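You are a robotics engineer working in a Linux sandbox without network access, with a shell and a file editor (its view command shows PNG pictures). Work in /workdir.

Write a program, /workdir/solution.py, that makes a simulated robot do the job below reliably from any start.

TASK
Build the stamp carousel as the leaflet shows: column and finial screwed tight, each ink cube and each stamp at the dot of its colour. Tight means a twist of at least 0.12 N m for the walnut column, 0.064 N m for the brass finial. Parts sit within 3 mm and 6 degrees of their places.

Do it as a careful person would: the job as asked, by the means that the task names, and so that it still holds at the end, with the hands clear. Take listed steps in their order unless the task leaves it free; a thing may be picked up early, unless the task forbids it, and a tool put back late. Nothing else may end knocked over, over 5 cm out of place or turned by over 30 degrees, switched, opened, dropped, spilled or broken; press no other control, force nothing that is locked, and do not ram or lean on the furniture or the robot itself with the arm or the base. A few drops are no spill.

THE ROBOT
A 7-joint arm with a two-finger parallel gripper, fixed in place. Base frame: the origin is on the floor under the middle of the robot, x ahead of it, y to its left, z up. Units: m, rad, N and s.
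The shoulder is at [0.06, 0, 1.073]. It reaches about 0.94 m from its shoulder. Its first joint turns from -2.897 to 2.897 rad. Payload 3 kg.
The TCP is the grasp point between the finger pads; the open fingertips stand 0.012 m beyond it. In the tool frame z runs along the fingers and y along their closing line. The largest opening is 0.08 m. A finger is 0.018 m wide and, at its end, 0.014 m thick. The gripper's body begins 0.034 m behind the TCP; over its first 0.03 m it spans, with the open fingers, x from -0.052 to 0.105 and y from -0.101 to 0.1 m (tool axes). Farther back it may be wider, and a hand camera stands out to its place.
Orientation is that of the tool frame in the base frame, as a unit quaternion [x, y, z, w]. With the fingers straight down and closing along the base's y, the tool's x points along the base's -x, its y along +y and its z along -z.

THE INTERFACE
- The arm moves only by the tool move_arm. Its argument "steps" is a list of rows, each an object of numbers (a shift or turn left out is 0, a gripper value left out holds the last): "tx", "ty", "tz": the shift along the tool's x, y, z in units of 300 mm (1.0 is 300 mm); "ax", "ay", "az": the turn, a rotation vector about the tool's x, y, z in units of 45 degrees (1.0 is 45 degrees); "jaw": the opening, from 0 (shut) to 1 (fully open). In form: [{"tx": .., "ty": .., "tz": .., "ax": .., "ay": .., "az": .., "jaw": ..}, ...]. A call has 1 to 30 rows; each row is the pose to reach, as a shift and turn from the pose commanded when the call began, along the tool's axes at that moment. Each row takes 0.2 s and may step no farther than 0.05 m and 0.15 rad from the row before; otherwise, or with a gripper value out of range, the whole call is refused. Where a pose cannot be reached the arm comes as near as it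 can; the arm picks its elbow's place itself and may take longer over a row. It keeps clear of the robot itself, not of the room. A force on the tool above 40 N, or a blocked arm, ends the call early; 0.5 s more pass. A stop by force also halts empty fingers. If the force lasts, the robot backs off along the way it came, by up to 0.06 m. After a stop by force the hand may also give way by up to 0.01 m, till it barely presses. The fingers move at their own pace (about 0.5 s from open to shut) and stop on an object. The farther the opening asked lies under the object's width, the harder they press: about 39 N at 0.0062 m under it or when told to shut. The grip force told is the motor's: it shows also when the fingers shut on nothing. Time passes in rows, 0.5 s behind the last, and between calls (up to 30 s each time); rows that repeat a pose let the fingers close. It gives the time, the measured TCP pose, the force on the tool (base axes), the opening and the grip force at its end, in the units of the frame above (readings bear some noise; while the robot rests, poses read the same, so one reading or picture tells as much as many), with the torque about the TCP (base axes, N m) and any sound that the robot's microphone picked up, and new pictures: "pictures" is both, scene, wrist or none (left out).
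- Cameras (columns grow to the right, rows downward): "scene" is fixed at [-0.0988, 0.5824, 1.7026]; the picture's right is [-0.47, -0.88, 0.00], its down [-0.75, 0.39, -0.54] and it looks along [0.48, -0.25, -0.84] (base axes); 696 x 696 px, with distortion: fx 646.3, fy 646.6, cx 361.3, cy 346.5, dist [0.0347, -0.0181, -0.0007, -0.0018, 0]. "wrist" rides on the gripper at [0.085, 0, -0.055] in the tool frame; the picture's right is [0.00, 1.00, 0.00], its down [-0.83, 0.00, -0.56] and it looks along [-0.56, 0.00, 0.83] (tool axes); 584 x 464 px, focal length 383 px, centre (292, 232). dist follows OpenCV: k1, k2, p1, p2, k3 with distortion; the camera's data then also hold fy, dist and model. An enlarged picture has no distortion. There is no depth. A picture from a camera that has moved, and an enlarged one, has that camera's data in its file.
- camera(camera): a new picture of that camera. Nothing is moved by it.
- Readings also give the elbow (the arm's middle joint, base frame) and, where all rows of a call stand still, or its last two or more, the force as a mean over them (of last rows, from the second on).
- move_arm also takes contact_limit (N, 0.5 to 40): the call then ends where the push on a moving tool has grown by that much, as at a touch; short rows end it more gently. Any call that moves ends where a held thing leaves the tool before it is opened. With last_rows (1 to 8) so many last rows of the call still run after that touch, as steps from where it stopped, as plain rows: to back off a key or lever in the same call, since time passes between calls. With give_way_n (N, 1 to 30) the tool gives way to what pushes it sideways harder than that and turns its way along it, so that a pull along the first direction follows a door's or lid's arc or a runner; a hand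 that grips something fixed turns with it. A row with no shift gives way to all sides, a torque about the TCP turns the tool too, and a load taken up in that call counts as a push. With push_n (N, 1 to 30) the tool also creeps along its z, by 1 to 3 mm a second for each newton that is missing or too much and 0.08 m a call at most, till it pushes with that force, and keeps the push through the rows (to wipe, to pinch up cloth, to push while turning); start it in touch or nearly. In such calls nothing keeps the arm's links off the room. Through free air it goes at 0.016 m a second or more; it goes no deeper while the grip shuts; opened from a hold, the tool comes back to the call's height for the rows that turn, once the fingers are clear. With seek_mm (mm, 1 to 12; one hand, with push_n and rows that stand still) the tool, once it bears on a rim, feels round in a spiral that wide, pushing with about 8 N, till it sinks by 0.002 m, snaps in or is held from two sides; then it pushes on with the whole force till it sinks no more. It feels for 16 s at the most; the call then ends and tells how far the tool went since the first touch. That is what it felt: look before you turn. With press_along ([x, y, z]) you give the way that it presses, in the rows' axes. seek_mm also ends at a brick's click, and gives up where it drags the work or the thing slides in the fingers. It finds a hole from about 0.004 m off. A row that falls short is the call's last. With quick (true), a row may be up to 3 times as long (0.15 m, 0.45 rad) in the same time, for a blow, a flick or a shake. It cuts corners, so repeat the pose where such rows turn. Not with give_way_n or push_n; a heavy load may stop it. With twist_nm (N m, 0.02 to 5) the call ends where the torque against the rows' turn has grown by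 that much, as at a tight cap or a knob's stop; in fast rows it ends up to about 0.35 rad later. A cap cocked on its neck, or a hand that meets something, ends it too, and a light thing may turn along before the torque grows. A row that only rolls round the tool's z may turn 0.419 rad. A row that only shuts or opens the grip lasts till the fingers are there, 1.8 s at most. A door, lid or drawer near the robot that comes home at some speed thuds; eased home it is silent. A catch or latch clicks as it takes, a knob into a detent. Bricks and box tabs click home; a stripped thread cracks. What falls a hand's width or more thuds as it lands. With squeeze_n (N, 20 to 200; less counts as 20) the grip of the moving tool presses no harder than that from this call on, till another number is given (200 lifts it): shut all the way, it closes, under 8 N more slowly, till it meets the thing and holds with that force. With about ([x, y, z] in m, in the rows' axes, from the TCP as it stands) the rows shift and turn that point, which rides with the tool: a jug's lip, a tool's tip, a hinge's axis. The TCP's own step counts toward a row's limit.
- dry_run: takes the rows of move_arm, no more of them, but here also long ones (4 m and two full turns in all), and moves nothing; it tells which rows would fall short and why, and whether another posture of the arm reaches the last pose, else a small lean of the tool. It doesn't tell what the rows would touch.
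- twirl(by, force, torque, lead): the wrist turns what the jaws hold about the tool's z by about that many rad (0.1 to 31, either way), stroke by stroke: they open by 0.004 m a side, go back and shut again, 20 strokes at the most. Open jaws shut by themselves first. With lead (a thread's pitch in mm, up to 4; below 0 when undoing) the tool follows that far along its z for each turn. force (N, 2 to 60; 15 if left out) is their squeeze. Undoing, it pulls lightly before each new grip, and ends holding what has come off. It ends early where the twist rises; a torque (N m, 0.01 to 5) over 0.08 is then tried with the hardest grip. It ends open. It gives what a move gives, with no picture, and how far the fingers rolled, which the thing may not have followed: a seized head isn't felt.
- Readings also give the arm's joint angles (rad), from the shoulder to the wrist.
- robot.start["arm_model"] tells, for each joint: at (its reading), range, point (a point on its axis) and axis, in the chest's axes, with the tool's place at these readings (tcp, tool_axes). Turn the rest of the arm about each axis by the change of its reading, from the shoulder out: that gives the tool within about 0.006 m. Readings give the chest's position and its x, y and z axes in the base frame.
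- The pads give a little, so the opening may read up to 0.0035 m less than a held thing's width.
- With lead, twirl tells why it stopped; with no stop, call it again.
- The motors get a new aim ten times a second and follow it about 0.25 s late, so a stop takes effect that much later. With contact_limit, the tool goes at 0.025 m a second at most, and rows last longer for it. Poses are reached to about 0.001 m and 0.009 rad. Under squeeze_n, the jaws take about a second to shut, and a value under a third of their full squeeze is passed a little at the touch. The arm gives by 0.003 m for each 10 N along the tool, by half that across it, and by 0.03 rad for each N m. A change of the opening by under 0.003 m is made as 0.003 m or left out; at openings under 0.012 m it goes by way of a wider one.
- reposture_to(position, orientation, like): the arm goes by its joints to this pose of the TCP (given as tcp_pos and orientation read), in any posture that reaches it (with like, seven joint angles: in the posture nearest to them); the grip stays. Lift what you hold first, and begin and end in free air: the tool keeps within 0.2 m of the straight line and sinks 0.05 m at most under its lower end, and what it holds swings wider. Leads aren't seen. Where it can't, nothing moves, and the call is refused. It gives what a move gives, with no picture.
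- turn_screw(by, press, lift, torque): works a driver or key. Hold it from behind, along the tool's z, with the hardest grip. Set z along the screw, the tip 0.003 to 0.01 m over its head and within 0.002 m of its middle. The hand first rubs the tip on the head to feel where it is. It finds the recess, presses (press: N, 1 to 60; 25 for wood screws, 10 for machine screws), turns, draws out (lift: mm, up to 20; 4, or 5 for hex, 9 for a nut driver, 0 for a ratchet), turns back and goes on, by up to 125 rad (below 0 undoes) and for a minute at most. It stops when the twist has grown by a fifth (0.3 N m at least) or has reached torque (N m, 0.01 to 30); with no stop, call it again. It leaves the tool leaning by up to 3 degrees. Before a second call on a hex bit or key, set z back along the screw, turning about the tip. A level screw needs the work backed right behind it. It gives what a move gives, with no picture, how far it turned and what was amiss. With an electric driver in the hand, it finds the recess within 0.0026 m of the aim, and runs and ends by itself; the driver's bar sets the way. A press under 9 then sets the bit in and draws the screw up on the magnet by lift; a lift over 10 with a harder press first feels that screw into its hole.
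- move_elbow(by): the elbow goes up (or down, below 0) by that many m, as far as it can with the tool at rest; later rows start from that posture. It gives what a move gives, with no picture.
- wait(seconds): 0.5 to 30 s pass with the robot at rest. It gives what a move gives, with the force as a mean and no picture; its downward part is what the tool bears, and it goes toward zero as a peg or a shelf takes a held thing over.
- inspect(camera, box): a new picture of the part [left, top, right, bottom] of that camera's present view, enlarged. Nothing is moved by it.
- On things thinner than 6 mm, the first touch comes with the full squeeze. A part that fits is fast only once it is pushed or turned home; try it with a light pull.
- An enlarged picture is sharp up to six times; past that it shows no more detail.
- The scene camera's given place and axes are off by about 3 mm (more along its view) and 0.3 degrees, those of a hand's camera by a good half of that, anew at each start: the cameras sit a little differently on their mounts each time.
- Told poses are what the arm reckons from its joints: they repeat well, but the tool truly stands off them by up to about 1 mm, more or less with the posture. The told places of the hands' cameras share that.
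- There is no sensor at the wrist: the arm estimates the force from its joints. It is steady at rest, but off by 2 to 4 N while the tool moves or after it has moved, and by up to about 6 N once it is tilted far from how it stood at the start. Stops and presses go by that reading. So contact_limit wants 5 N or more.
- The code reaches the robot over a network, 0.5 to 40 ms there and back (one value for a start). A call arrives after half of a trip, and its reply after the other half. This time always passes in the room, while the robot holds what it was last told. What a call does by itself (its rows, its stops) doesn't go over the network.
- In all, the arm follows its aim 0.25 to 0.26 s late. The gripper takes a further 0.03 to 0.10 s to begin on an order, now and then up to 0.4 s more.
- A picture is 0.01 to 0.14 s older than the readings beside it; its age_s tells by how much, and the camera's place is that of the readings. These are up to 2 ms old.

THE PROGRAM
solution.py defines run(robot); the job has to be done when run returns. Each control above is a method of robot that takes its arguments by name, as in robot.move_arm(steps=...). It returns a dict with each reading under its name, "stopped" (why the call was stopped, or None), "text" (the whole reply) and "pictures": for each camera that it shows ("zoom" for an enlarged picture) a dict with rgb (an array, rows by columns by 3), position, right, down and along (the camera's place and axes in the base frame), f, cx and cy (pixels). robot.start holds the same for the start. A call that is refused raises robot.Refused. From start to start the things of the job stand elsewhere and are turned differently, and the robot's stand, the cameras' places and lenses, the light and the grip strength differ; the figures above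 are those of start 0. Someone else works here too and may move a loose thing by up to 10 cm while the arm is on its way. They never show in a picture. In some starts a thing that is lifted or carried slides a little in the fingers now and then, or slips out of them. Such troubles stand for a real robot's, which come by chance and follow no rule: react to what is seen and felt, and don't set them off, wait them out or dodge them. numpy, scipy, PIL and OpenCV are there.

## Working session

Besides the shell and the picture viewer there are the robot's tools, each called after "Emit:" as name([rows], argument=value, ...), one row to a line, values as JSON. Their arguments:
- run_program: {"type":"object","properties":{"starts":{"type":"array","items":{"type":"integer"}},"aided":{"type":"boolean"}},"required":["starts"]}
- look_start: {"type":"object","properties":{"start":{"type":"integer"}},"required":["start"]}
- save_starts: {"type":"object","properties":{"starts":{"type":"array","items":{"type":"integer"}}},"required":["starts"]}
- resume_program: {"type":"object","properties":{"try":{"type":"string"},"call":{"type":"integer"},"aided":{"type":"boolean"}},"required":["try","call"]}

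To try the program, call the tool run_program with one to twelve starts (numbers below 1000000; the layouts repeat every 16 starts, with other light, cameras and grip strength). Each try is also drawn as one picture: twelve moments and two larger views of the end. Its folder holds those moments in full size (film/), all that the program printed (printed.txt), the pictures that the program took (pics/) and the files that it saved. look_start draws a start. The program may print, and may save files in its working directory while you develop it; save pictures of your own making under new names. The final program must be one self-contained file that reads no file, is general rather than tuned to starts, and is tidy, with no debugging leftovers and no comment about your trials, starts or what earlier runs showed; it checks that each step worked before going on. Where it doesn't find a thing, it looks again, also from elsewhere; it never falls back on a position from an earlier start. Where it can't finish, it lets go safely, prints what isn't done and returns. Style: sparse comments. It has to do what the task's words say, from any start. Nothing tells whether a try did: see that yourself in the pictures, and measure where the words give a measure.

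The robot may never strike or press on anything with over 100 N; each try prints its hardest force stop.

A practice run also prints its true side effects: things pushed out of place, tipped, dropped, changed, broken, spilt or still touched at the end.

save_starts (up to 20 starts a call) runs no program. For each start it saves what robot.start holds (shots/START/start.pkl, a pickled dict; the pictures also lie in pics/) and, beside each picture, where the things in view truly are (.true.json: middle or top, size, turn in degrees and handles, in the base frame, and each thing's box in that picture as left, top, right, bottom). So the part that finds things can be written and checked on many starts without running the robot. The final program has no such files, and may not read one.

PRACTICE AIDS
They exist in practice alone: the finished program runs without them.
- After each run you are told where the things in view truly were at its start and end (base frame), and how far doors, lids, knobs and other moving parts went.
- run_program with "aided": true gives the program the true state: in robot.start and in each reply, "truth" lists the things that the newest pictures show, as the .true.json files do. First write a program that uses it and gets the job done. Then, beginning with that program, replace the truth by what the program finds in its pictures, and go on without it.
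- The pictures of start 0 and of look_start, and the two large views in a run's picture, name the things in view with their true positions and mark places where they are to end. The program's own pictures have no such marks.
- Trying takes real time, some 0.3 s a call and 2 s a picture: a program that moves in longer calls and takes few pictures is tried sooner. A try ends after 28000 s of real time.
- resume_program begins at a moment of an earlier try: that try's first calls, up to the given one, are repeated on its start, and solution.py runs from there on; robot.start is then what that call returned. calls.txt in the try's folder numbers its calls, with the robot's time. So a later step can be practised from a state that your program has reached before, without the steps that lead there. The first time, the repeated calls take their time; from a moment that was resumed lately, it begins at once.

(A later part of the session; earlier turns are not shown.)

```bash
cd /workdir/dev; cat src/f_worker.py
```

```text
# ---------------------------------------------------------------- looking, picking and carrying

SLIDING = np.array([0.2 * MM, 0.3 * MM, 3 * MM, 0.005, 0.004, 0.03])
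PIVOTING = np.array([2 * MM, 0.3 * MM, 3 * MM, 0.02, 0.1, 0.02])
MOUNT_SLACK = np.array([2 * MM, 2 * MM, 2 * MM, 0.004, 0.004, 0.004])
WHOLE_BOARD = (-0.27, 0, 0.27)


class Worker:
    def __init__(self, robot):
        self.robot = robot
        self.arm = Arm(robot)
        self.bench = Bench(self.arm.chain.shoulder)
        self.planner = Planner(self.bench, self.arm)
        pictures = robot.start["pictures"]
        self.wrist, self.scene = (Camera(name, np.array(pictures[name]["rgb"].shape[1::-1]))
                                  for name in ("wrist", "scene"))
        self.lens = View(pictures["wrist"], self.wrist)
        self.mount = self.arm.pose.inverse() @ self.lens.told
        self.held = self.grasp = self.in_hand = None
        self.lost = set()

    @property
    def load(self):
        return self.held and (self.held, self.in_hand)

    def look(self, point=None, radius=None):
        """A picture from the hand; enlarged, if a point is given."""
        if point is None:
            picture = self.robot.camera(camera="wrist")["pictures"]["wrist"]
        else:
            size, local = self.wrist.size, (self.arm.pose @ self.mount).local(point)
            half = np.round(size * np.clip(radius * self.lens.f / local[2] / size[1], 1 / 12, 1 / 2))
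            centre = np.round(np.clip(local[:2] / local[2] * self.lens.f + self.lens.centre, half, size - half))
            box = [int(value) for value in (*(centre - half), *(centre + half))]
            picture = self.robot.inspect(camera="wrist", box=box)["pictures"]["zoom"]
        if self.held:
            self.held.pose = self.arm.pose @ self.in_hand
        return View(picture, self.wrist, (finger_shape(self.arm.opening).pieces, self.arm.pose))

    def look_at(self, part):
        return self.look(part.middle, part.shape.radius + 14 * MM)

    def overview(self):
        reply = self.robot.inspect(camera="scene", box=[0, 0, *map(int, self.scene.size)])
        return View(reply["pictures"]["zoom"], self.scene)

    def viewpoint(self, point, yaw, slants, distance):
        """A tool pose from which the camera looks at the point, at the first of the slants that can be had."""
        for slant in slants:
            R = tool_down(yaw) @ turn(Y * (angle_between(self.mount.axis, Z) - slant))
            tool = Pose(point - R @ (self.mount.axis * distance + self.mount.p), R)
            if self.planner.can_stand(tool, self.arm.opening, 20 * MM, self.load):
                return tool
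        return None

    def perch(self, point):
        """A tool pose at the point with the fingers down, turned as little from the present one as can be."""
        yaw = lean_and_yaw(self.arm.pose.R)[1]
        for more in sorted(np.arange(-5, 6) * 0.6, key=abs):
            if self.planner.can_stand(Pose(point, tool_down(yaw + more)), self.arm.opening):
                return Pose(point, tool_down(yaw + more))
        raise Trouble("there is no place to look from")

    def check(self, stopped=None):
        """Raises if the load has gone, or if the arm was stopped."""
        if self.held and (self.arm.opening < self.grasp.width - 6 * MM or self.arm.grip < 3):
            part, self.held = self.held, None
            part.pose = None
            self.lost.add(part)
            raise Trouble(f"the {part.name} slipped out of the fingers")
        if stopped:
            raise Trouble(stopped)

    def travel(self, goal, onward=None):
        """Goes to the goal, in a posture that allows it to go straight on to another pose."""
        legs = self.planner.route(goal, self.load, 1.7 if self.held else 0.9, onward)
        if not legs:
            self.unwind(goal)
            legs = self.planner.route(goal, self.load, 1.7, onward)
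        if not legs:
            raise Trouble("the arm finds no way to its goal")
        legs[-1] += [goal] * STANDING_ROWS
        for leg in legs:
            self.check(self.arm.follow(leg))

    def unwind(self, goal):
        """Brings the arm back to its plain posture, high over the bench and turned toward the goal."""
        arm, chain, z = self.arm, self.arm.chain, self.bench.board.p[2] + 0.3
        here, there = chain.bearing(arm.pose.p), chain.bearing(goal.p)
        bearing = here + np.clip(wrap(there - here), -0.7, 0.7)
        roll = np.clip(wrap(lean_and_yaw(goal.R)[1] - there - HANDY_YAW), -2, 2)
        x, y, _ = chain.shoulder + 0.52 * level(bearing)
        arm.move(arm.pose + Z * max(z - arm.pose.p[2], 0))
        self.check(arm.reposture(Pose([x, y, z], tool_down(bearing + HANDY_YAW + roll))))

    # ------------------------------------------------------------ finding things

    def sweep(self, along, out=-0.04, yaw=0.0, distance=0.42):
        """Pictures of the bench from above, at places along the board."""
        board, views = self.bench.board, []
        points = [board.place(np.array([x, out, 0])) for x in along]
        if norm(points[-1] - self.arm.pose.p) < norm(points[0] - self.arm.pose.p):
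            points.reverse()
        for point in points:
            tools = (self.viewpoint(point, board.yaw - np.pi / 2 + yaw + more, (0.3, 0.45, 0.6, 0.15, 0.75), distance)
                     for more in (0, 0.6, -0.6, 1.2, -1.2))
            tool = next((tool for tool in tools if tool), None)
            if tool:
                self.travel(tool)
                views.append(self.look())
        return views

    def survey(self):
        bench = self.bench
        self.arm.set_jaws(Arm.FULL_OPENING)
        self.scene.balance(self.overview())
        bench.map_board([self.overview()])
        views = self.sweep(WHOLE_BOARD)
        self.wrist.balance(views[len(views) // 2])
        views = [View(view.picture, self.wrist, view.fingers) for view in views]
        poses = [pose for view, z in itertools.product(views, bench.board.p[2] + np.arange(-8, 9) * 4 * MM)
                 for pose in poses_from_dots(view, FOOT_DOTS, z)[:1]]
        if not bench.accept(bench.foot, bench.best_of(bench.foot, poses, views, shift_grid(2 * MM, 2 * MM)), 0.3):
            raise Trouble("the foot is not in view")
        bench.map_board(views + [self.overview()], bench.foot.pose.p[2])
        self.lost = {part for part in bench.parts[1:] if not bench.search(part, views, 0.4)}
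        for part in bench.parts:
            if part in self.lost:
                with contextlib.suppress(Trouble):
                    self.find(part)
        self.calibrate()
        bench.map_board(views + [self.overview()], bench.foot.pose.p[2])
        for part in bench.others(bench.foot, bench.peg):
            part.pose = bench.settle(part, part.pose, views)
        if bench.column.pose and rest_of(bench.column.pose) == UPRIGHT:
            bench.peg.pose = bench.column.pose
        bench.foot.placed = True

    def take_stock(self):
        """Looks anew where the carousel and the loose parts are."""
        bench, views = self.bench, self.sweep(WHOLE_BOARD)
        for part in bench.parts:
            if views and (part is bench.top_base or not part.placed):
                found = part.pose and bench.remeasure(part, views) or bench.search(part, views)
                (self.lost.discard if found else self.lost.add)(part)

    def calibrate(self):
        """Learns how the camera sits on the hand, from pictures of the foot taken all round."""
        foot, views = self.bench.foot, []
        centre = foot.pose.p + Z * FOOT_TOP
        for yaw, slant in ((1.7, 0.6), (2.4, 0.2), (3.1, 0.6), (3.9, 0.9), (4.6, 0.6), (5.3, 0.2), (6.0, 0.6)):
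            tools = (self.viewpoint(centre, self.arm.chain.bearing(centre) + yaw, [slant], distance)
                     for distance in (0.23, 0.28, 0.33))
            tool = next((tool for tool in tools if tool), None)
            if tool:
                self.travel(tool)
                views.append(self.look())
        others = self.bench.others(foot)
        pose = fit(foot.shape, foot.pose, views, others, LEVEL, reaches=(6, 5, 4, 3, 2, 1.2, 0.7), mount_slack=MOUNT_SLACK)
        if len(views) < 3 or min(edge_match(foot.shape, pose, view, others)[0] for view in views) < 0.4:
            self.wrist.correction = Pose(np.zeros(3))
            raise Trouble("the pictures of the foot disagree")
        foot.pose = pose

    def find(self, part):
        """Looks for a part from here, and then from farther and farther afield."""
        self.lost.add(part)
        looks = ((0.55, lambda: [self.look()]),
                 (0.35, lambda: self.sweep(WHOLE_BOARD)),
                 (0.3, lambda: self.sweep((-0.42, -0.14, 0.14, 0.42), 0.06, 0.9, 0.36)),
                 (0.3, lambda: self.sweep((-0.42, -0.14, 0.14, 0.42), -0.1, -0.9, 0.36)),
                 (0.25, lambda: [self.overview()]))
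        for least, look in looks:
            views = look()
            if views and self.bench.search(part, views, least):
                self.lost.discard(part)
                return
        raise Trouble(f"the {part.name} is nowhere to be seen")

    def look_twice(self, tool, take):
        """Pictures from another side, and then from the tool pose itself."""
        planner, views = self.planner, []
        sides = [tool.turned(tool.axis * angle, tool.p) for angle in np.outer((2.3, 1.7, 1.1, 0.6), (1, -1)).flat]
        sides += [tool + (0.04 * Z + 0.07 * level(k * np.pi / 3)) for k in range(6)]
        side = next((pose for pose in sides if planner.can_stand(pose, self.arm.opening)), None)
        for pose in (side, tool) if side else (tool,):
            self.travel(pose)
            views.append(take())
        return views

    # ------------------------------------------------------------ handling things

    def choose_grasp(self, part, liking=None):
        """A grasp, and the rest to set the part down in; no rest, if it can be fitted from that grasp."""
        grasp = self.planner.straight_grasp(part, liking)
        return (grasp, None) if grasp else self.planner.removal(part)

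    def fetch(self, part, just_move=False):
        """Takes the part by its proper grip, after standing it up or bringing it nearer if need be."""
        bench, moved = self.bench, []
        if self.held:
            raise Trouble(f"the {self.held.name} is still in the hand")
        for _ in range(12):
            if part in self.lost:
                self.find(part)
            grasp, rest = self.choose_grasp(part)
            if not grasp:
                moved.append(self.make_room(part, moved))
                continue
            self.arm.set_jaws(Arm.FULL_OPENING)
            before = part.middle
            if not bench.remeasure(part, self.look_twice(grasp.hover, lambda: self.look_at(part))):
                self.find(part)
                continue
            grasp, rest = self.planner.removal(part) if just_move else self.choose_grasp(part, grasp)
            if not grasp or norm(part.middle - before) > 8 * MM:
                continue
            self.take(part, grasp)
            if rest is None:
                return
            self.put_aside(rest)
            if just_move:
                return
        raise Trouble(f"the {part.name} cannot be taken")

    def make_room(self, part, moved):
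        """Moves one more neighbour out of the way, and returns it."""
        neighbours = [other for other in self.bench.others(part, self.bench.foot, self.bench.peg, *moved)
                      if not other.placed and norm(other.middle - part.middle) < other.shape.radius + 0.1]
        for other in sorted(neighbours, key=lambda other: norm(other.middle - part.middle)):
            if self.planner.removal(other)[0]:
                self.fetch(other, just_move=True)
                return other
        self.lost.add(part)
        raise Trouble(f"the hand cannot get at the {part.name}")

    def take(self, part, grasp):
        arm = self.arm
        arm.set_jaws(grasp.opening)
        self.travel(grasp.hover, grasp.tool)
        if not arm.creep(grasp.tool, limit=8, shift=5 * MM):
            self.check(arm.settle(grasp.tool))
        elif norm(arm.pose.p - grasp.tool.p) < 3 * MM:
            self.check(arm.move(arm.pose + Z * 2 * MM))
        else:
            raise Trouble(f"the fingers met something on their way to the {part.name}")
        in_hand = arm.pose.inverse() @ part.pose
        arm.set_jaws(0)
        if not -4.5 * MM < arm.opening - grasp.width < 1.5 * MM:
            self.lost.add(part)
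            raise Trouble(f"the fingers did not close on the {part.name}")
        self.held, self.grasp, self.in_hand = part, grasp, in_hand
        part.placed = False
        if self.bench.hangs(part):
            self.check(arm.creep(arm.pose + Z * STAMP_LIFT))
            self.check(arm.creep(arm.pose + unit((part.pose.p - self.bench.wheel.pose.p) * [1, 1, 0]) * 0.045))
        self.check(arm.move(arm.pose + Z * 22 * MM, shift=8 * MM))

    def measure_load(self):
        """Finds how the part sits in the fingers now: it may have slid down, spun or even pivoted."""
        part, tool = self.held, self.arm.pose
        part.pose = tool @ self.in_hand
        view = self.look_at(part)
        grip, jaw_axis = tool @ Pose(Z * GRIP_DEPTH), tool.R[:, 1]
        down = unit(jaw_axis * jaw_axis[2] - Z)

        def fits_from(slides, turns, slack, doubt):
            for slide, vector in itertools.product(slides, turns):
                pose = (part.pose + down * slide * MM).turned(vector, grip.p)
                pose = fit(part.shape, pose, [view], [], slack, grip, reaches=(2, 1.2, 0.7, 0.5))
                yield edge_match(part.shape, pose, view, [])[0] - doubt - 0.004 * abs(slide), pose

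        spins = np.arange(-5, 6) * 0.05 if part is self.bench.wheel else [0]
        fits = list(fits_from((0, 3, 6, 9, -3), np.outer(spins, tool.axis), SLIDING, 0))
        if max(score for score, _ in fits) < 0.65:
            fits += fits_from((0, 4, 8), np.outer(np.arange(-5, 6) * 0.08, jaw_axis), PIVOTING, 0.1)
        score, pose = max(fits, key=lambda entry: entry[0])
        if score < 0.3:
            raise Trouble(f"the {part.name} is not as expected in the fingers")
        part.pose, self.in_hand = pose, tool.inverse() @ pose

    def carrying(self, point, yaw):
        """The tool pose, of that yaw, at which the load stands upright on the point."""
        R = tool_down(yaw)
        R = turn(swing(R @ self.in_hand.axis, Z)) @ R
        return Pose(point - R @ self.in_hand.p, R)

    def lower(self, tool, force=6):
        """Goes down to the tool pose till the load touches; tells how far above that pose it did."""
        touched = self.arm.creep(tool + -Z * 9 * MM, force)
        self.check(None if touched else f"nothing bears the {self.held.name} where it should")
        return self.arm.pose.p[2] - tool.p[2]

    def release(self):
        part, self.held = self.held, None
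        part.pose = self.arm.pose @ self.in_hand
        self.arm.set_jaws(self.grasp.opening)

    def withdraw(self, distance=HOVER):
        self.check(self.arm.move(self.arm.pose + -distance * self.arm.pose.axis, shift=0.02))

    def place_to_put(self, rest, spots):
        """A tool pose at which to let the load go, if possible one that the arm can get to as it is."""
        tools, best = self.planner.set_downs(self.held, self.in_hand.inverse(), rest, self.grasp.opening, spots), None
        for tool in itertools.islice(tools, 10):
            if self.planner.route(tool + Z * 20 * MM, self.load, 1.7, tool):
                return tool
            best = best or tool
        if not best:
            raise Trouble(f"there is no place to put the {self.held.name}")
        return best

    def put_aside(self, rest):
        part = self.held
        part.pose = self.arm.pose @ self.in_hand
        spots = self.planner.free_spots(part)
        tool = self.place_to_put(rest, spots)
        self.travel(tool + Z * 20 * MM, tool)
        with contextlib.suppress(Trouble):
            self.measure_load()
            tool = self.place_to_put(rest, sorted(spots, key=lambda spot: norm(spot - part.middle)))
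        if not self.arm.is_at(tool + Z * 20 * MM, 15 * MM, 0.2):
            self.travel(tool + Z * 20 * MM, tool)
        self.check(self.arm.move(tool + Z * 12 * MM, shift=0.01))
        self.lower(tool)
        self.release()
        self.withdraw()
        yaw = heading(part.pose.axis) if rest == ON_SIDE else part.pose.yaw
        part.pose = part.resting(rest, yaw, self.bench.ground(part.middle))
```

```bash
cd /workdir/dev; cat src/g_job.py
```

```text
# ---------------------------------------------------------------- the job

THREADS = {  # pitch in mm, twist to tighten with, height of the TCP on the part while tightening
    "column": (1.25, 0.2, 97 * MM), "finial": (1.0, 0.12, 15 * MM)}
THREAD_LENGTH = 5.5 * MM
PROBES = sorted(block(range(-2, 3), range(-2, 3), [0]) * MM, key=lambda p: np.hypot(p[0] - 0.1 * MM, 1.3 * p[1]))[:19]


class Job(Worker):
    def home(self, part):
        """Where the part belongs."""
        foot, wheel = self.bench.foot.pose, self.bench.wheel.pose
        if part.kind == "cube":
            return foot @ Pose(FOOT_DOTS[part.colour] * [1, 1, 0] + Z * RECESS_FLOOR)
        if part.kind == "stamp":
            out = heading(WHEEL_DOTS[part.colour])
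            return wheel @ Pose(level(out) * STAMP_RADIUS + Z * (WHEEL_DISC - KNOB_UNDERSIDE), turn(Z * out))
        if part.kind == "wheel":
            return foot @ Pose(Z * (FOOT_TOP + COLUMN_SHOULDER), turn(Z * np.pi / 2))
        if part.kind == "finial":
            return wheel @ Pose(Z * (FINIAL_SEAT - COLUMN_SHOULDER))
        return foot @ Pose(Z * FOOT_TOP)

    def is_home(self, part, leeway=1):
        if part in self.lost:
            return False
        home = self.home(part)
        miss = (part.middle - home.place(part.shape.middle)) / leeway
        twist = wrap(part.pose.yaw - home.yaw, np.pi / 2) if part.kind == "cube" else 0
        play = 4.5 * MM if part.kind == "stamp" else 2.3 * MM
        return norm(miss[:2]) < 2.3 * MM and abs(miss[2]) < play and max(part.pose.tilt, abs(twist)) < 0.08 * leeway

    def confirm(self, *parts):
        """Looks from two sides which of the parts are at home; tells whether all are."""
        bench = self.bench
        middle = np.mean([self.home(part).place(part.shape.middle) for part in parts], axis=0)
        height = parts[0].shape.middle[2] + (0.08 if len(parts) == 1 else 0.13)
        views = self.look_twice(self.perch(middle + Z * height), self.look)
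        if bench.wheel.placed and not bench.remeasure(bench.wheel, views):
            raise Trouble("the wheel is not where it was")
        for part in parts:
            part.placed = False
            if not bench.remeasure(part, views):
                self.lost.add(part)
            elif self.is_home(part, leeway=1 if len(parts) == 1 else 2):
                part.pose = Pose(self.home(part).p, turn(Z * part.pose.yaw))
                part.placed = True
        return all(part.placed for part in parts)

    def fitting_yaw(self, part, liking=None):
        """A yaw of the tool at which it can take the load home."""
        home, planner = self.home(part), self.planner
        twist = -heading(tool_down(0) @ self.in_hand.R[:, 0])
        if part.kind == "cube":
            yaws = sorted(home.yaw + twist + np.arange(4) * np.pi / 2,
                          key=lambda yaw: planner.awkwardness(self.carrying(home.p, yaw)))
        elif part.kind == "stamp":
            yaws = home.yaw + np.array([0, 0.35, -0.35, 0.7, -0.7, np.pi])
        elif part.kind == "wheel":
            yaws = home.yaw + twist + np.array([0, 0.3, -0.3, 0.6, -0.6, 0.9, -0.9])
        else:
            yaws = self.arm.chain.bearing(home.p) + HANDY_YAW + np.array([0.7, 0, 1.4, -0.7])
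        if liking is not None:
            yaws = sorted(yaws, key=lambda yaw: abs(wrap(yaw - liking)) > 0.15)
        for margin, yaw in itertools.product((8 * MM, 3 * MM), yaws):
            tool = self.carrying(home.p, yaw)
            if planner.can_work(tool, Z * HOVER, self.grasp.opening, margin, self.bench.fitted(), self.load):
                return yaw
        raise Trouble(f"the hand cannot get to the place of the {part.name}")

    def approach(self, part, offset):
        """Brings the load near its place and looks at both; returns the tool's yaw for fitting it."""
        bench, yaw = self.bench, self.fitting_yaw(part)
        for _ in range(3):
            before, liking = self.home(part).p, yaw
            self.travel(self.carrying(before + offset, yaw), self.carrying(before, yaw))
            self.measure_load()
            if angle_between(self.in_hand.axis, -Z) > 0.15:
                raise Trouble(f"the {part.name} has turned in the fingers")
            if not bench.column.placed and not bench.remeasure(bench.foot, [self.look()]):
                raise Trouble("the foot is not where it was")
            yaw = self.fitting_yaw(part, liking)
            if norm(self.home(part).p - before) < 8 * MM and abs(wrap(yaw - liking)) < 0.2:
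                return yaw
        raise Trouble(f"the {part.name} does not keep still")

    def insert(self, part, yaw, seat, rim, force=6, is_in=lambda: True):
        """Lowers the load past a rim to a seat (heights over its home); where it is caught, tries a little aside."""
        arm = self.arm
        for shift in PROBES:
            tool = self.carrying(self.home(part).p + tool_down(yaw) @ shift + Z * seat, yaw)
            above = tool + Z * (rim - seat + 4 * MM)
            self.check(arm.move(above, shift=0.01))
            self.check(arm.settle(above))
            if self.lower(tool, force=force) < 2 * MM and is_in():
                return
            self.check(arm.move(above, shift=0.01))
            self.measure_load()
        raise Trouble(f"the {part.name} does not go in")

    def seat_cube(self, cube):
        yaw = self.approach(cube, Z * 45 * MM)
        self.insert(cube, yaw, 0, FOOT_TOP - RECESS_FLOOR)

    def mount_wheel(self, wheel):
        rim = COLUMN_TOP - COLUMN_SHOULDER
        yaw = self.approach(wheel, Z * (rim + 20 * MM))
        self.insert(wheel, yaw, 0, rim, force=10)

    def catch_thread(self):
        """Gives the load a first part of a turn; tells whether it then withstands a light pull."""
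        arm, part = self.arm, self.held
        pose, lead = arm.pose, THREADS[part.kind][0] * MM / (2 * np.pi)
        axis = pose.place(self.in_hand.p)
        self.check(arm.follow([pose.turned(-Z * a, axis) + -Z * a * lead for a in np.arange(1, 17) * 0.125]))
        turned = arm.pose
        if not arm.creep(turned + Z * 6 * MM, shift=1 * MM):
            return False
        self.check(arm.move(turned))
        return True

    def start_thread(self, part):
        yaw = self.approach(part, Z * 40 * MM)
        self.insert(part, yaw, THREAD_LENGTH, 12 * MM, force=8, is_in=self.catch_thread)

    def tighten(self, part):
        arm = self.arm
        lead, torque, grip_height = THREADS[part.kind]
        home = self.home(part).p
        height, firm = np.clip(part.pose.p[2] - home[2], 0, THREAD_LENGTH), 0
        for _ in range(12):
            tool = Pose(home + Z * (height + grip_height), tool_down(arm.chain.bearing(home) + HANDY_YAW + 1))
            arm.set_jaws(42 * MM)
            self.travel(tool)
            self.check(arm.settle(tool))
            rolled, tight = arm.twirl(10, lead, torque)
            height = max(height - rolled / (2 * np.pi) * lead * MM, 0)
            firm = firm + 1 if tight else 0
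            if firm >= 2 and rolled < 0.4:
                arm.set_jaws(42 * MM)
                part.pose = Pose(home)
                return
        raise Trouble(f"the {part.name} does not get tight")

    def hang_stamp(self, stamp):
        arm = self.arm
        entry = self.home(stamp).R[:, 0] * 44 * MM + Z * STAMP_LIFT
        for _ in range(3):
            yaw = self.approach(stamp, entry)
            tool = self.carrying(self.home(stamp).p, yaw)
            self.check(arm.move(tool + entry, shift=0.015))
            self.check(arm.settle(tool + entry))
            if not arm.creep(tool + Z * STAMP_LIFT, shift=4 * MM):
                self.check(arm.settle(tool + Z * STAMP_LIFT))
                self.lower(tool, force=5)
                return
            self.check()
            self.check(arm.move(tool + entry, shift=0.01))
        raise Trouble(f"the {stamp.name} does not go into its notch")

    def install(self, part):
        if self.bench.top_base in self.lost:
            self.find(self.bench.top_base)
        if part.kind in THREADS:
            if not self.is_home(part, leeway=3):
                self.fetch(part)
                self.start_thread(part)
                self.release()
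            self.tighten(part)
        elif self.is_home(part, leeway=3) and self.confirm(part):
            return
        else:
            self.fetch(part)
            {"cube": self.seat_cube, "wheel": self.mount_wheel, "stamp": self.hang_stamp}[part.kind](part)
            self.release()
        self.withdraw()
        if not self.confirm(part):
            raise Trouble(f"the {part.name} is not in its place")

    def free_hand(self):
        """Sets down what is held, and rises."""
        arm = self.arm
        for rest in (UPRIGHT, ON_SIDE):
            with contextlib.suppress(Trouble):
                self.check()
                if self.held:
                    self.put_aside(rest)
        if self.held:
            self.travel(Pose(self.planner.free_spots(self.held)[0] + Z * 0.15, arm.pose.R))
            arm.creep(arm.pose + -Z * 0.15, shift=5 * MM)
            self.lost.add(self.held)
            self.release()
        arm.set_jaws(arm.opening + JAW_ROOM)
        arm.move(arm.pose + -0.05 * arm.pose.axis, shift=0.015)
        arm.set_jaws(Arm.FULL_OPENING)

    def attempt(self, step, *arguments, tries=6):
        """Runs a step till it works; after each mishap the hand is freed and the bench is looked over."""
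        for n in range(tries):
            try:
                if n and self.bench.foot.placed:
                    self.free_hand()
                    self.take_stock()
                step(*arguments)
                return True
            except (Trouble, self.robot.Refused) as trouble:
                print(f"Mishap: {trouble}")
        with contextlib.suppress(Trouble, self.robot.Refused):
            self.free_hand()
        return False

    def complete(self, parts):
        """Installs a group of parts, and makes sure that none was disturbed by the later ones."""
        for _ in range(3):
            done = [part.placed or self.attempt(self.install, part) for part in parts]
            if len(parts) == 1 or not all(done):
                break
            self.attempt(self.confirm, *parts, tries=2)
            if all(part.placed for part in parts):
                break
        return all(part.placed for part in parts)

    def build(self):
        """Returns the parts that are not in their places."""
        bench = self.bench
        if self.attempt(self.survey):
            self.complete(bench.cubes)
            if all(self.complete([part]) for part in (bench.column, bench.wheel, bench.finial)):
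                self.complete(bench.stamps)
            self.attempt(self.sweep, [0], tries=2)
        return [part.name for part in bench.parts[1:] if not part.placed]


def run(robot):
    missing = Job(robot).build()
    print("Not in place: " + ", ".join(missing) if missing else "The carousel is built.")
```

```bash
cd /workdir/dev; cat src/c_vision.py
```

```text
# ---------------------------------------------------------------- pictures

MAT_TINT = np.array([0.58, 1.0, 1.0])
ANY = (-9, 9)
COLOURS = {  # ranges of hue, saturation and brightness (against the picture's median)
    "red": [((-12, 12), (0.45, 9), ANY)],
    "orange": [((14, 30), (0.62, 9), ANY)],
    "yellow": [((44, 60), (0.55, 9), ANY)],
    "green": [((92, 141), (0.27, 9), ANY)],
    "blue": [((202, 234), (0.38, 9), ANY)],
    "purple": [((248, 297), (0.26, 9), ANY)],
    "pink": [((322, 369), (0.19, 0.53), ANY)],
    "black": [(None, (-9, 0.19), (-9, 0.95))],
    "brass": [((32, 47), (0.58, 9), ANY), ((47, 110), (0.45, 9), (-9, 0.7))],
    "walnut": [((12, 31), (0.28, 0.6), ANY), ((10, 110), (0.1, 0.6), (-9, 0.45))],
    "teal": [((152, 200), (0.22, 0.7), ANY)],
}


def within(values, low, high, soft):
    return np.clip(np.minimum(values - low, high - values) / soft + 0.5, 0, 1)


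def blur(image, sigma):
    return cv2.GaussianBlur(image, (0, 0), sigma)


def sample(image, pixels):
    flat = pixels.reshape(len(pixels), -1, 2).astype(np.float32)
    values = cv2.remap(image, flat, None, cv2.INTER_LINEAR)
    return values.reshape(pixels.shape[:-1] + image.shape[2:])


class Camera:
    """What is learnt about a camera: its white balance, and how it truly sits on its mount."""

    def __init__(self, name, size):
        self.name, self.size = name, size
        self.gains = np.ones(3)
        self.correction = Pose(np.zeros(3))

    def balance(self, view):
        mat = (view.likeness("teal") > 0.9) & (view.brightness > 0.6)
        if mat.sum() > 2000:
            colour = np.median(view.rgb[mat], axis=0)
            self.gains = self.gains * MAT_TINT * colour[1] / colour


class View:
    def __init__(self, picture, camera, fingers=None, scale=1.0):
        self.picture, self.camera, self.fingers = picture, camera, fingers
        self.told = Pose(picture["position"], np.column_stack([picture[k] for k in ("right", "down", "along")]))
        rgb = picture["rgb"]
        if scale != 1:
            rgb = cv2.resize(rgb, None, fx=scale, fy=scale, interpolation=cv2.INTER_AREA)
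        self.f = picture["f"] * scale
        self.centre = np.array([picture["cx"], picture["cy"]]) * scale - 0.5
        self.rgb = blur((rgb * camera.gains).astype(np.float32), 0.8)
        self.hue, self.saturation, value = cv2.split(cv2.cvtColor(self.rgb / 255, cv2.COLOR_RGB2HSV))
        self.brightness = value / max(np.median(value), 0.1)
        self.cache = {}
        self.clear = np.ones(rgb.shape[:2], np.float32)
        if fingers:
            self.clear -= self.silhouette(*fingers, grow=1.2 * MM)

    @property
    def pose(self):
        return self.told @ self.camera.correction

    def project(self, points):
        local = self.pose.local(points)
        return local[..., :2] / np.maximum(local[..., 2:], 0.01) * self.f + self.centre

    def on_plane(self, pixels, z):
        pose, flat = self.pose, (pixels - self.centre) / self.f
        rays = np.concatenate([flat, np.ones_like(flat[..., :1])], axis=-1) @ pose.R.T
        return pose.p + rays * (z - pose.p[2]) / np.minimum(rays[..., 2:], -0.05)

    def pixel_size(self, point):
        return norm(point - self.told.p) / self.f

    def shows(self, points):
        return sample(self.clear, self.project(points)) > 0.9

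    def reduced(self, point, pixel_size=1.1 * MM):
        scale = 1 / max(1, round(pixel_size / self.pixel_size(point)))
        if scale not in self.cache:
            self.cache[scale] = self if scale == 1 else View(self.picture, self.camera, self.fingers, scale)
        return self.cache[scale]

    def silhouette(self, pieces, pose, grow=0.0):
        mask = np.zeros(self.hue.shape, np.uint8)
        for piece in pieces:
            points = pose.place(piece)
            if self.pose.local(points)[:, 2].min() > 0.01:
                hull = cv2.convexHull(np.round(self.project(points) * 8).astype(np.int32))
                cv2.fillConvexPoly(mask, hull, 1, shift=3)
                if grow:
                    width = int(2 * grow / self.pixel_size(points.mean(0))) + 1
                    cv2.polylines(mask, [hull], True, 1, width, shift=3)
        return mask

    def likeness(self, colour):
        if colour not in self.cache:
            self.cache[colour] = 0
            for hues, saturations, brightness in COLOURS[colour]:
                match = within(self.saturation, *saturations, 0.1) * within(self.brightness, *brightness, 0.15)
                if hues:
                    half = (hues[1] - hues[0]) / 2
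                    match *= within(wrap(self.hue - hues[0] - half, 360), -half, half, 5)
                self.cache[colour] = np.maximum(self.cache[colour], match * self.clear).astype(np.float32)
        return self.cache[colour]

    def edge_strength(self, pixels, normals):
        """Contrast across the normals; changes of colour count more than those a shadow could make."""
        if "edges" not in self.cache:
            tint = unit(blur(self.rgb, 3))
            light = norm(blur(self.rgb, 6), axis=2, keepdims=True) + 40
            slopes = [cv2.Sobel(self.rgb, cv2.CV_32F, k, 1 - k) / 8 / light for k in (1, 0)]
            gx, gy = [4 * g - 3 * (g * tint).sum(2, keepdims=True) * tint for g in slopes]
            self.cache["edges"] = np.dstack([(a * b).sum(2) * self.clear for a, b in ((gx, gx), (gx, gy), (gy, gy))])
        xx, xy, yy = np.moveaxis(sample(self.cache["edges"], pixels), -1, 0)
        x, y = normals[:, :1], normals[:, 1:]
        across = xx * x * x + 2 * xy * x * y + yy * y * y
        return np.sqrt(np.maximum(across - 2 * (xx + yy - across), 0))


# ---------------------------------------------------------------- matching shapes to pictures

CLEAR_EDGE = 0.06


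def hidden_by(others, points, eye):
    hidden = np.zeros(len(points), bool)
    if len(points):
        middle = points.mean(0)
        sight, spread = unit(middle - eye), norm(points - middle, axis=1).max()
        for other in others:
            if norm(np.cross(other.middle - eye, sight)) < other.shape.radius + spread:
                hidden |= other.shape.hides(other.pose.local(points), other.pose.local(eye))
    return hidden


def outline(view, shape, pose, others):
    """Visible points of the shape's edges, with the directions across them in space and in the picture."""
    eye = pose.local(view.pose.p)
    spacing = max(shape.radius / 22, 2.5 * view.pixel_size(pose.p))
    rims = []
    for piece in shape.pieces:
        hull = cv2.convexHull(view.project(pose.place(piece)).astype(np.float32), returnPoints=False)
        rims.append(along_line(closed(piece[hull[:, 0]]), spacing))
    points, tangents = (np.vstack(x) for x in zip(*rims))
    across = unit(np.cross(tangents, points - eye))
    free = ~shape.hides(points + 0.7 * MM * across + 3 * MM * unit(points - eye), eye, 0)
    creases, tangents = shape.creases
    seen = ~shape.hides(creases, eye)
    points = pose.place(np.vstack([points[free], creases[seen]]))
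    across = np.vstack([across[free], unit(np.cross(tangents, creases - eye))[seen]]) @ pose.R.T
    keep = view.shows(points) & ~hidden_by(others, points, view.pose.p)
    points, across = points[keep], across[keep]
    return points, across, unit(view.project(points + MM * across) - view.project(points))


def nearest_edges(view, points, across, normals, reach):
    """For each point, how far across it the likeliest edge lies, and how clear that is."""
    pixel = view.pixel_size(points.mean(0))
    reach = max(reach, 2 * pixel)
    steps = np.linspace(-reach, reach, 2 * int(reach / pixel / 0.7) + 1)
    strength = view.edge_strength(view.project(points[:, None] + steps[:, None] * across[:, None]), normals)
    before, peak, after = strength[:, :-2], strength[:, 1:-1], strength[:, 2:]
    clarity = np.where((peak > before) & (peak >= after), peak ** 2 / (peak ** 2 + CLEAR_EDGE ** 2), 0)
    best = np.arange(len(points)), (clarity * np.sqrt(peak) * np.exp(-1.5 * (steps[1:-1] / reach) ** 2)).argmax(1)
    fraction = (after - before)[best] / (2 * (2 * peak - before - after)[best].clip(1e-9))
    return steps[1:-1][best[1]] + fraction.clip(-1, 1) * (steps[1] - steps[0]), clarity[best]


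def fit(shape, pose, views, others, slack, frame=None, reaches=(4, 3, 2, 1.2, 0.7), mount_slack=None):
    """Draws the shape onto its edges in the views. Slack tells how freely it may shift and turn in the frame."""
    frame = frame or Pose(pose.p)
    start = frame.inverse() @ pose
    firmness = np.diag(1 / np.r_[slack, mount_slack if mount_slack is not None else []] ** 2)
    total = np.zeros(len(firmness))
    for reach in np.array(reaches) * MM:
        rows, found = [], []
        for view in views:
            points, across, normals = outline(view, shape, pose, others)
            if len(points) < 8:
                continue
            row = [across @ frame.R, np.cross(points - frame.place(total[:3]), across) @ frame.R]
            if mount_slack is not None:
                row += [-across @ view.pose.R, -np.cross(points - view.pose.p, across) @ view.pose.R]
            rows.append(np.hstack(row))
            noise = np.full(len(points), 0.12 * MM + 0.4 * view.pixel_size(pose.p))
            found.append(np.c_[np.column_stack(nearest_edges(view, points, across, normals, reach)), noise])
        if not rows:
            break
        J, (offset, clarity, noise) = np.vstack(rows), np.vstack(found).T
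        step = np.zeros(len(total))
        for width in (0.7, 0.5, 0.35, 0.25, 0.25, 0.25):
            miss = (offset - J @ step) / np.maximum(width * reach, noise)
            weighted = J.T * clarity / (1 + miss ** 2) ** 2 / (3 * noise) ** 2
            step = np.linalg.solve(weighted @ J + firmness, weighted @ offset - firmness @ total)
        total += step
        pose = frame @ Pose(total[:3], turn(total[3:6])) @ start
        if mount_slack is not None:
            camera = views[0].camera
            camera.correction = camera.correction @ Pose(step[6:9], turn(step[9:]))
    return pose


def edge_match(shape, pose, view, others):
    """The share of the shape's edges that the view bears out, and how many points tell so."""
    points, across, normals = outline(view, shape, pose, others)
    if len(points) < 8:
        return 0.0, 0
    offset, clarity = nearest_edges(view, points, across, normals, 1.2 * MM)
    tolerance = 0.4 * MM + 0.6 * view.pixel_size(pose.p)
    return np.mean(clarity * np.exp(-0.5 * (offset / tolerance) ** 2)), len(points)


def spread_pixels(mask, count=50):
    pixels = cv2.findNonZero(mask)
    return np.zeros((0, 2)) if pixels is None else pixels[np.linspace(0, len(pixels) - 1, count).astype(int), 0]


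def colour_match(part, pose, view, others, moved):
    """How well the colours agree with the part's, for each of some moves across the picture."""
    if part.dots:
        places = pose.place(np.array(list(part.dots.values())))
        seen = view.shows(places) & ~hidden_by(others, places, view.pose.p)
        if not seen.any():
            return np.full(len(moved), 0.2)
        patches = [(colour, view.project(place + ring(6, 0, n=12) * MM), 1 / seen.sum())
                   for colour, place in itertools.compress(zip(part.dots, places), seen)]
    else:
        inside = view.silhouette(part.coloured, pose)
        around = view.silhouette(part.coloured, pose, 5 * MM) - inside
        patches = [(part.colour, spread_pixels(inside), 1), (part.colour, spread_pixels(around), -0.7)]
    return sum((weight * sample(view.likeness(colour), pixels[:, None] + moved).mean(0)
                for colour, pixels, weight in patches if len(pixels)), np.zeros(len(moved)))


def rough_match(part, pose, views, others, shifts):
    """How well edges and colour agree with the part at each shift of the pose."""
    middle = pose.place(part.shape.middle)
    scores, weight = np.zeros(len(shifts)), 0.3
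    for view in views:
        view = view.reduced(middle)
        points, _, normals = outline(view, part.shape, pose, others)
        if len(points) < 8:
            continue
        share = view.shows(pose.place(part.shape.corners)).mean()
        moved = view.project(middle + shifts) - view.project(middle)
        some = slice(None, None, len(points) // 70 + 1)
        strength = view.edge_strength(view.project(points[some])[:, None] + moved, normals[some])
        edges = np.mean(strength / (strength + CLEAR_EDGE), axis=0)
        scores += share * (edges + colour_match(part, pose, view, others, moved))
        weight += share
    return scores / weight


def shift_grid(span, step, heights=(0,)):
    line = np.arange(-round(span / step), round(span / step) + 1) * step
    return np.array(list(itertools.product(line, line, heights)))


def colour_spots(view, colour, z, size, count):
    """Pixels at which a patch of that colour and about that size stands out."""
    sigma = size / view.pixel_size(view.on_plane(view.centre, z))
    likeness = view.likeness(colour)
    spots = blur(likeness, 0.6 * sigma) - blur(likeness, 1.8 * sigma)
    width = int(3 * sigma) | 1
    rows, columns = np.nonzero((spots == cv2.dilate(spots, np.ones((width, width)))) & (spots > 0.07))
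    order = np.argsort(-spots[rows, columns])[:count]
    return np.c_[columns, rows][order].astype(float)


def poses_from_dots(view, dots, z):
    """Level poses at that height, best first, that lay a pattern of coloured dots onto the view."""
    spots = {colour: view.on_plane(colour_spots(view, colour, z, 8 * MM, 7), z + place[2]) @ [1, 1j, 0]
             for colour, place in dots.items()}
    pattern = {colour: place @ [1, 1j, 0] for colour, place in dots.items()}
    ranked = []
    for a, b in itertools.combinations(dots, 2):
        for p, q in itertools.product(spots[a], spots[b]):
            twist = (q - p) / (pattern[b] - pattern[a])
            if abs(abs(twist) - 1) > 0.06:
                continue
            centre = p - twist * pattern[a]
            misses = [abs(spots[c] - centre - twist * pattern[c]).min(initial=1) for c in dots]
            votes = np.exp(-0.5 * (np.array(misses) / (4 * MM)) ** 2).sum()
            if votes > 2.3:
                ranked.append((votes, Pose([centre.real, centre.imag, z], turn(Z * np.angle(twist)))))
    return [pose for _, pose in sorted(ranked, key=lambda entry: -entry[0])]
```

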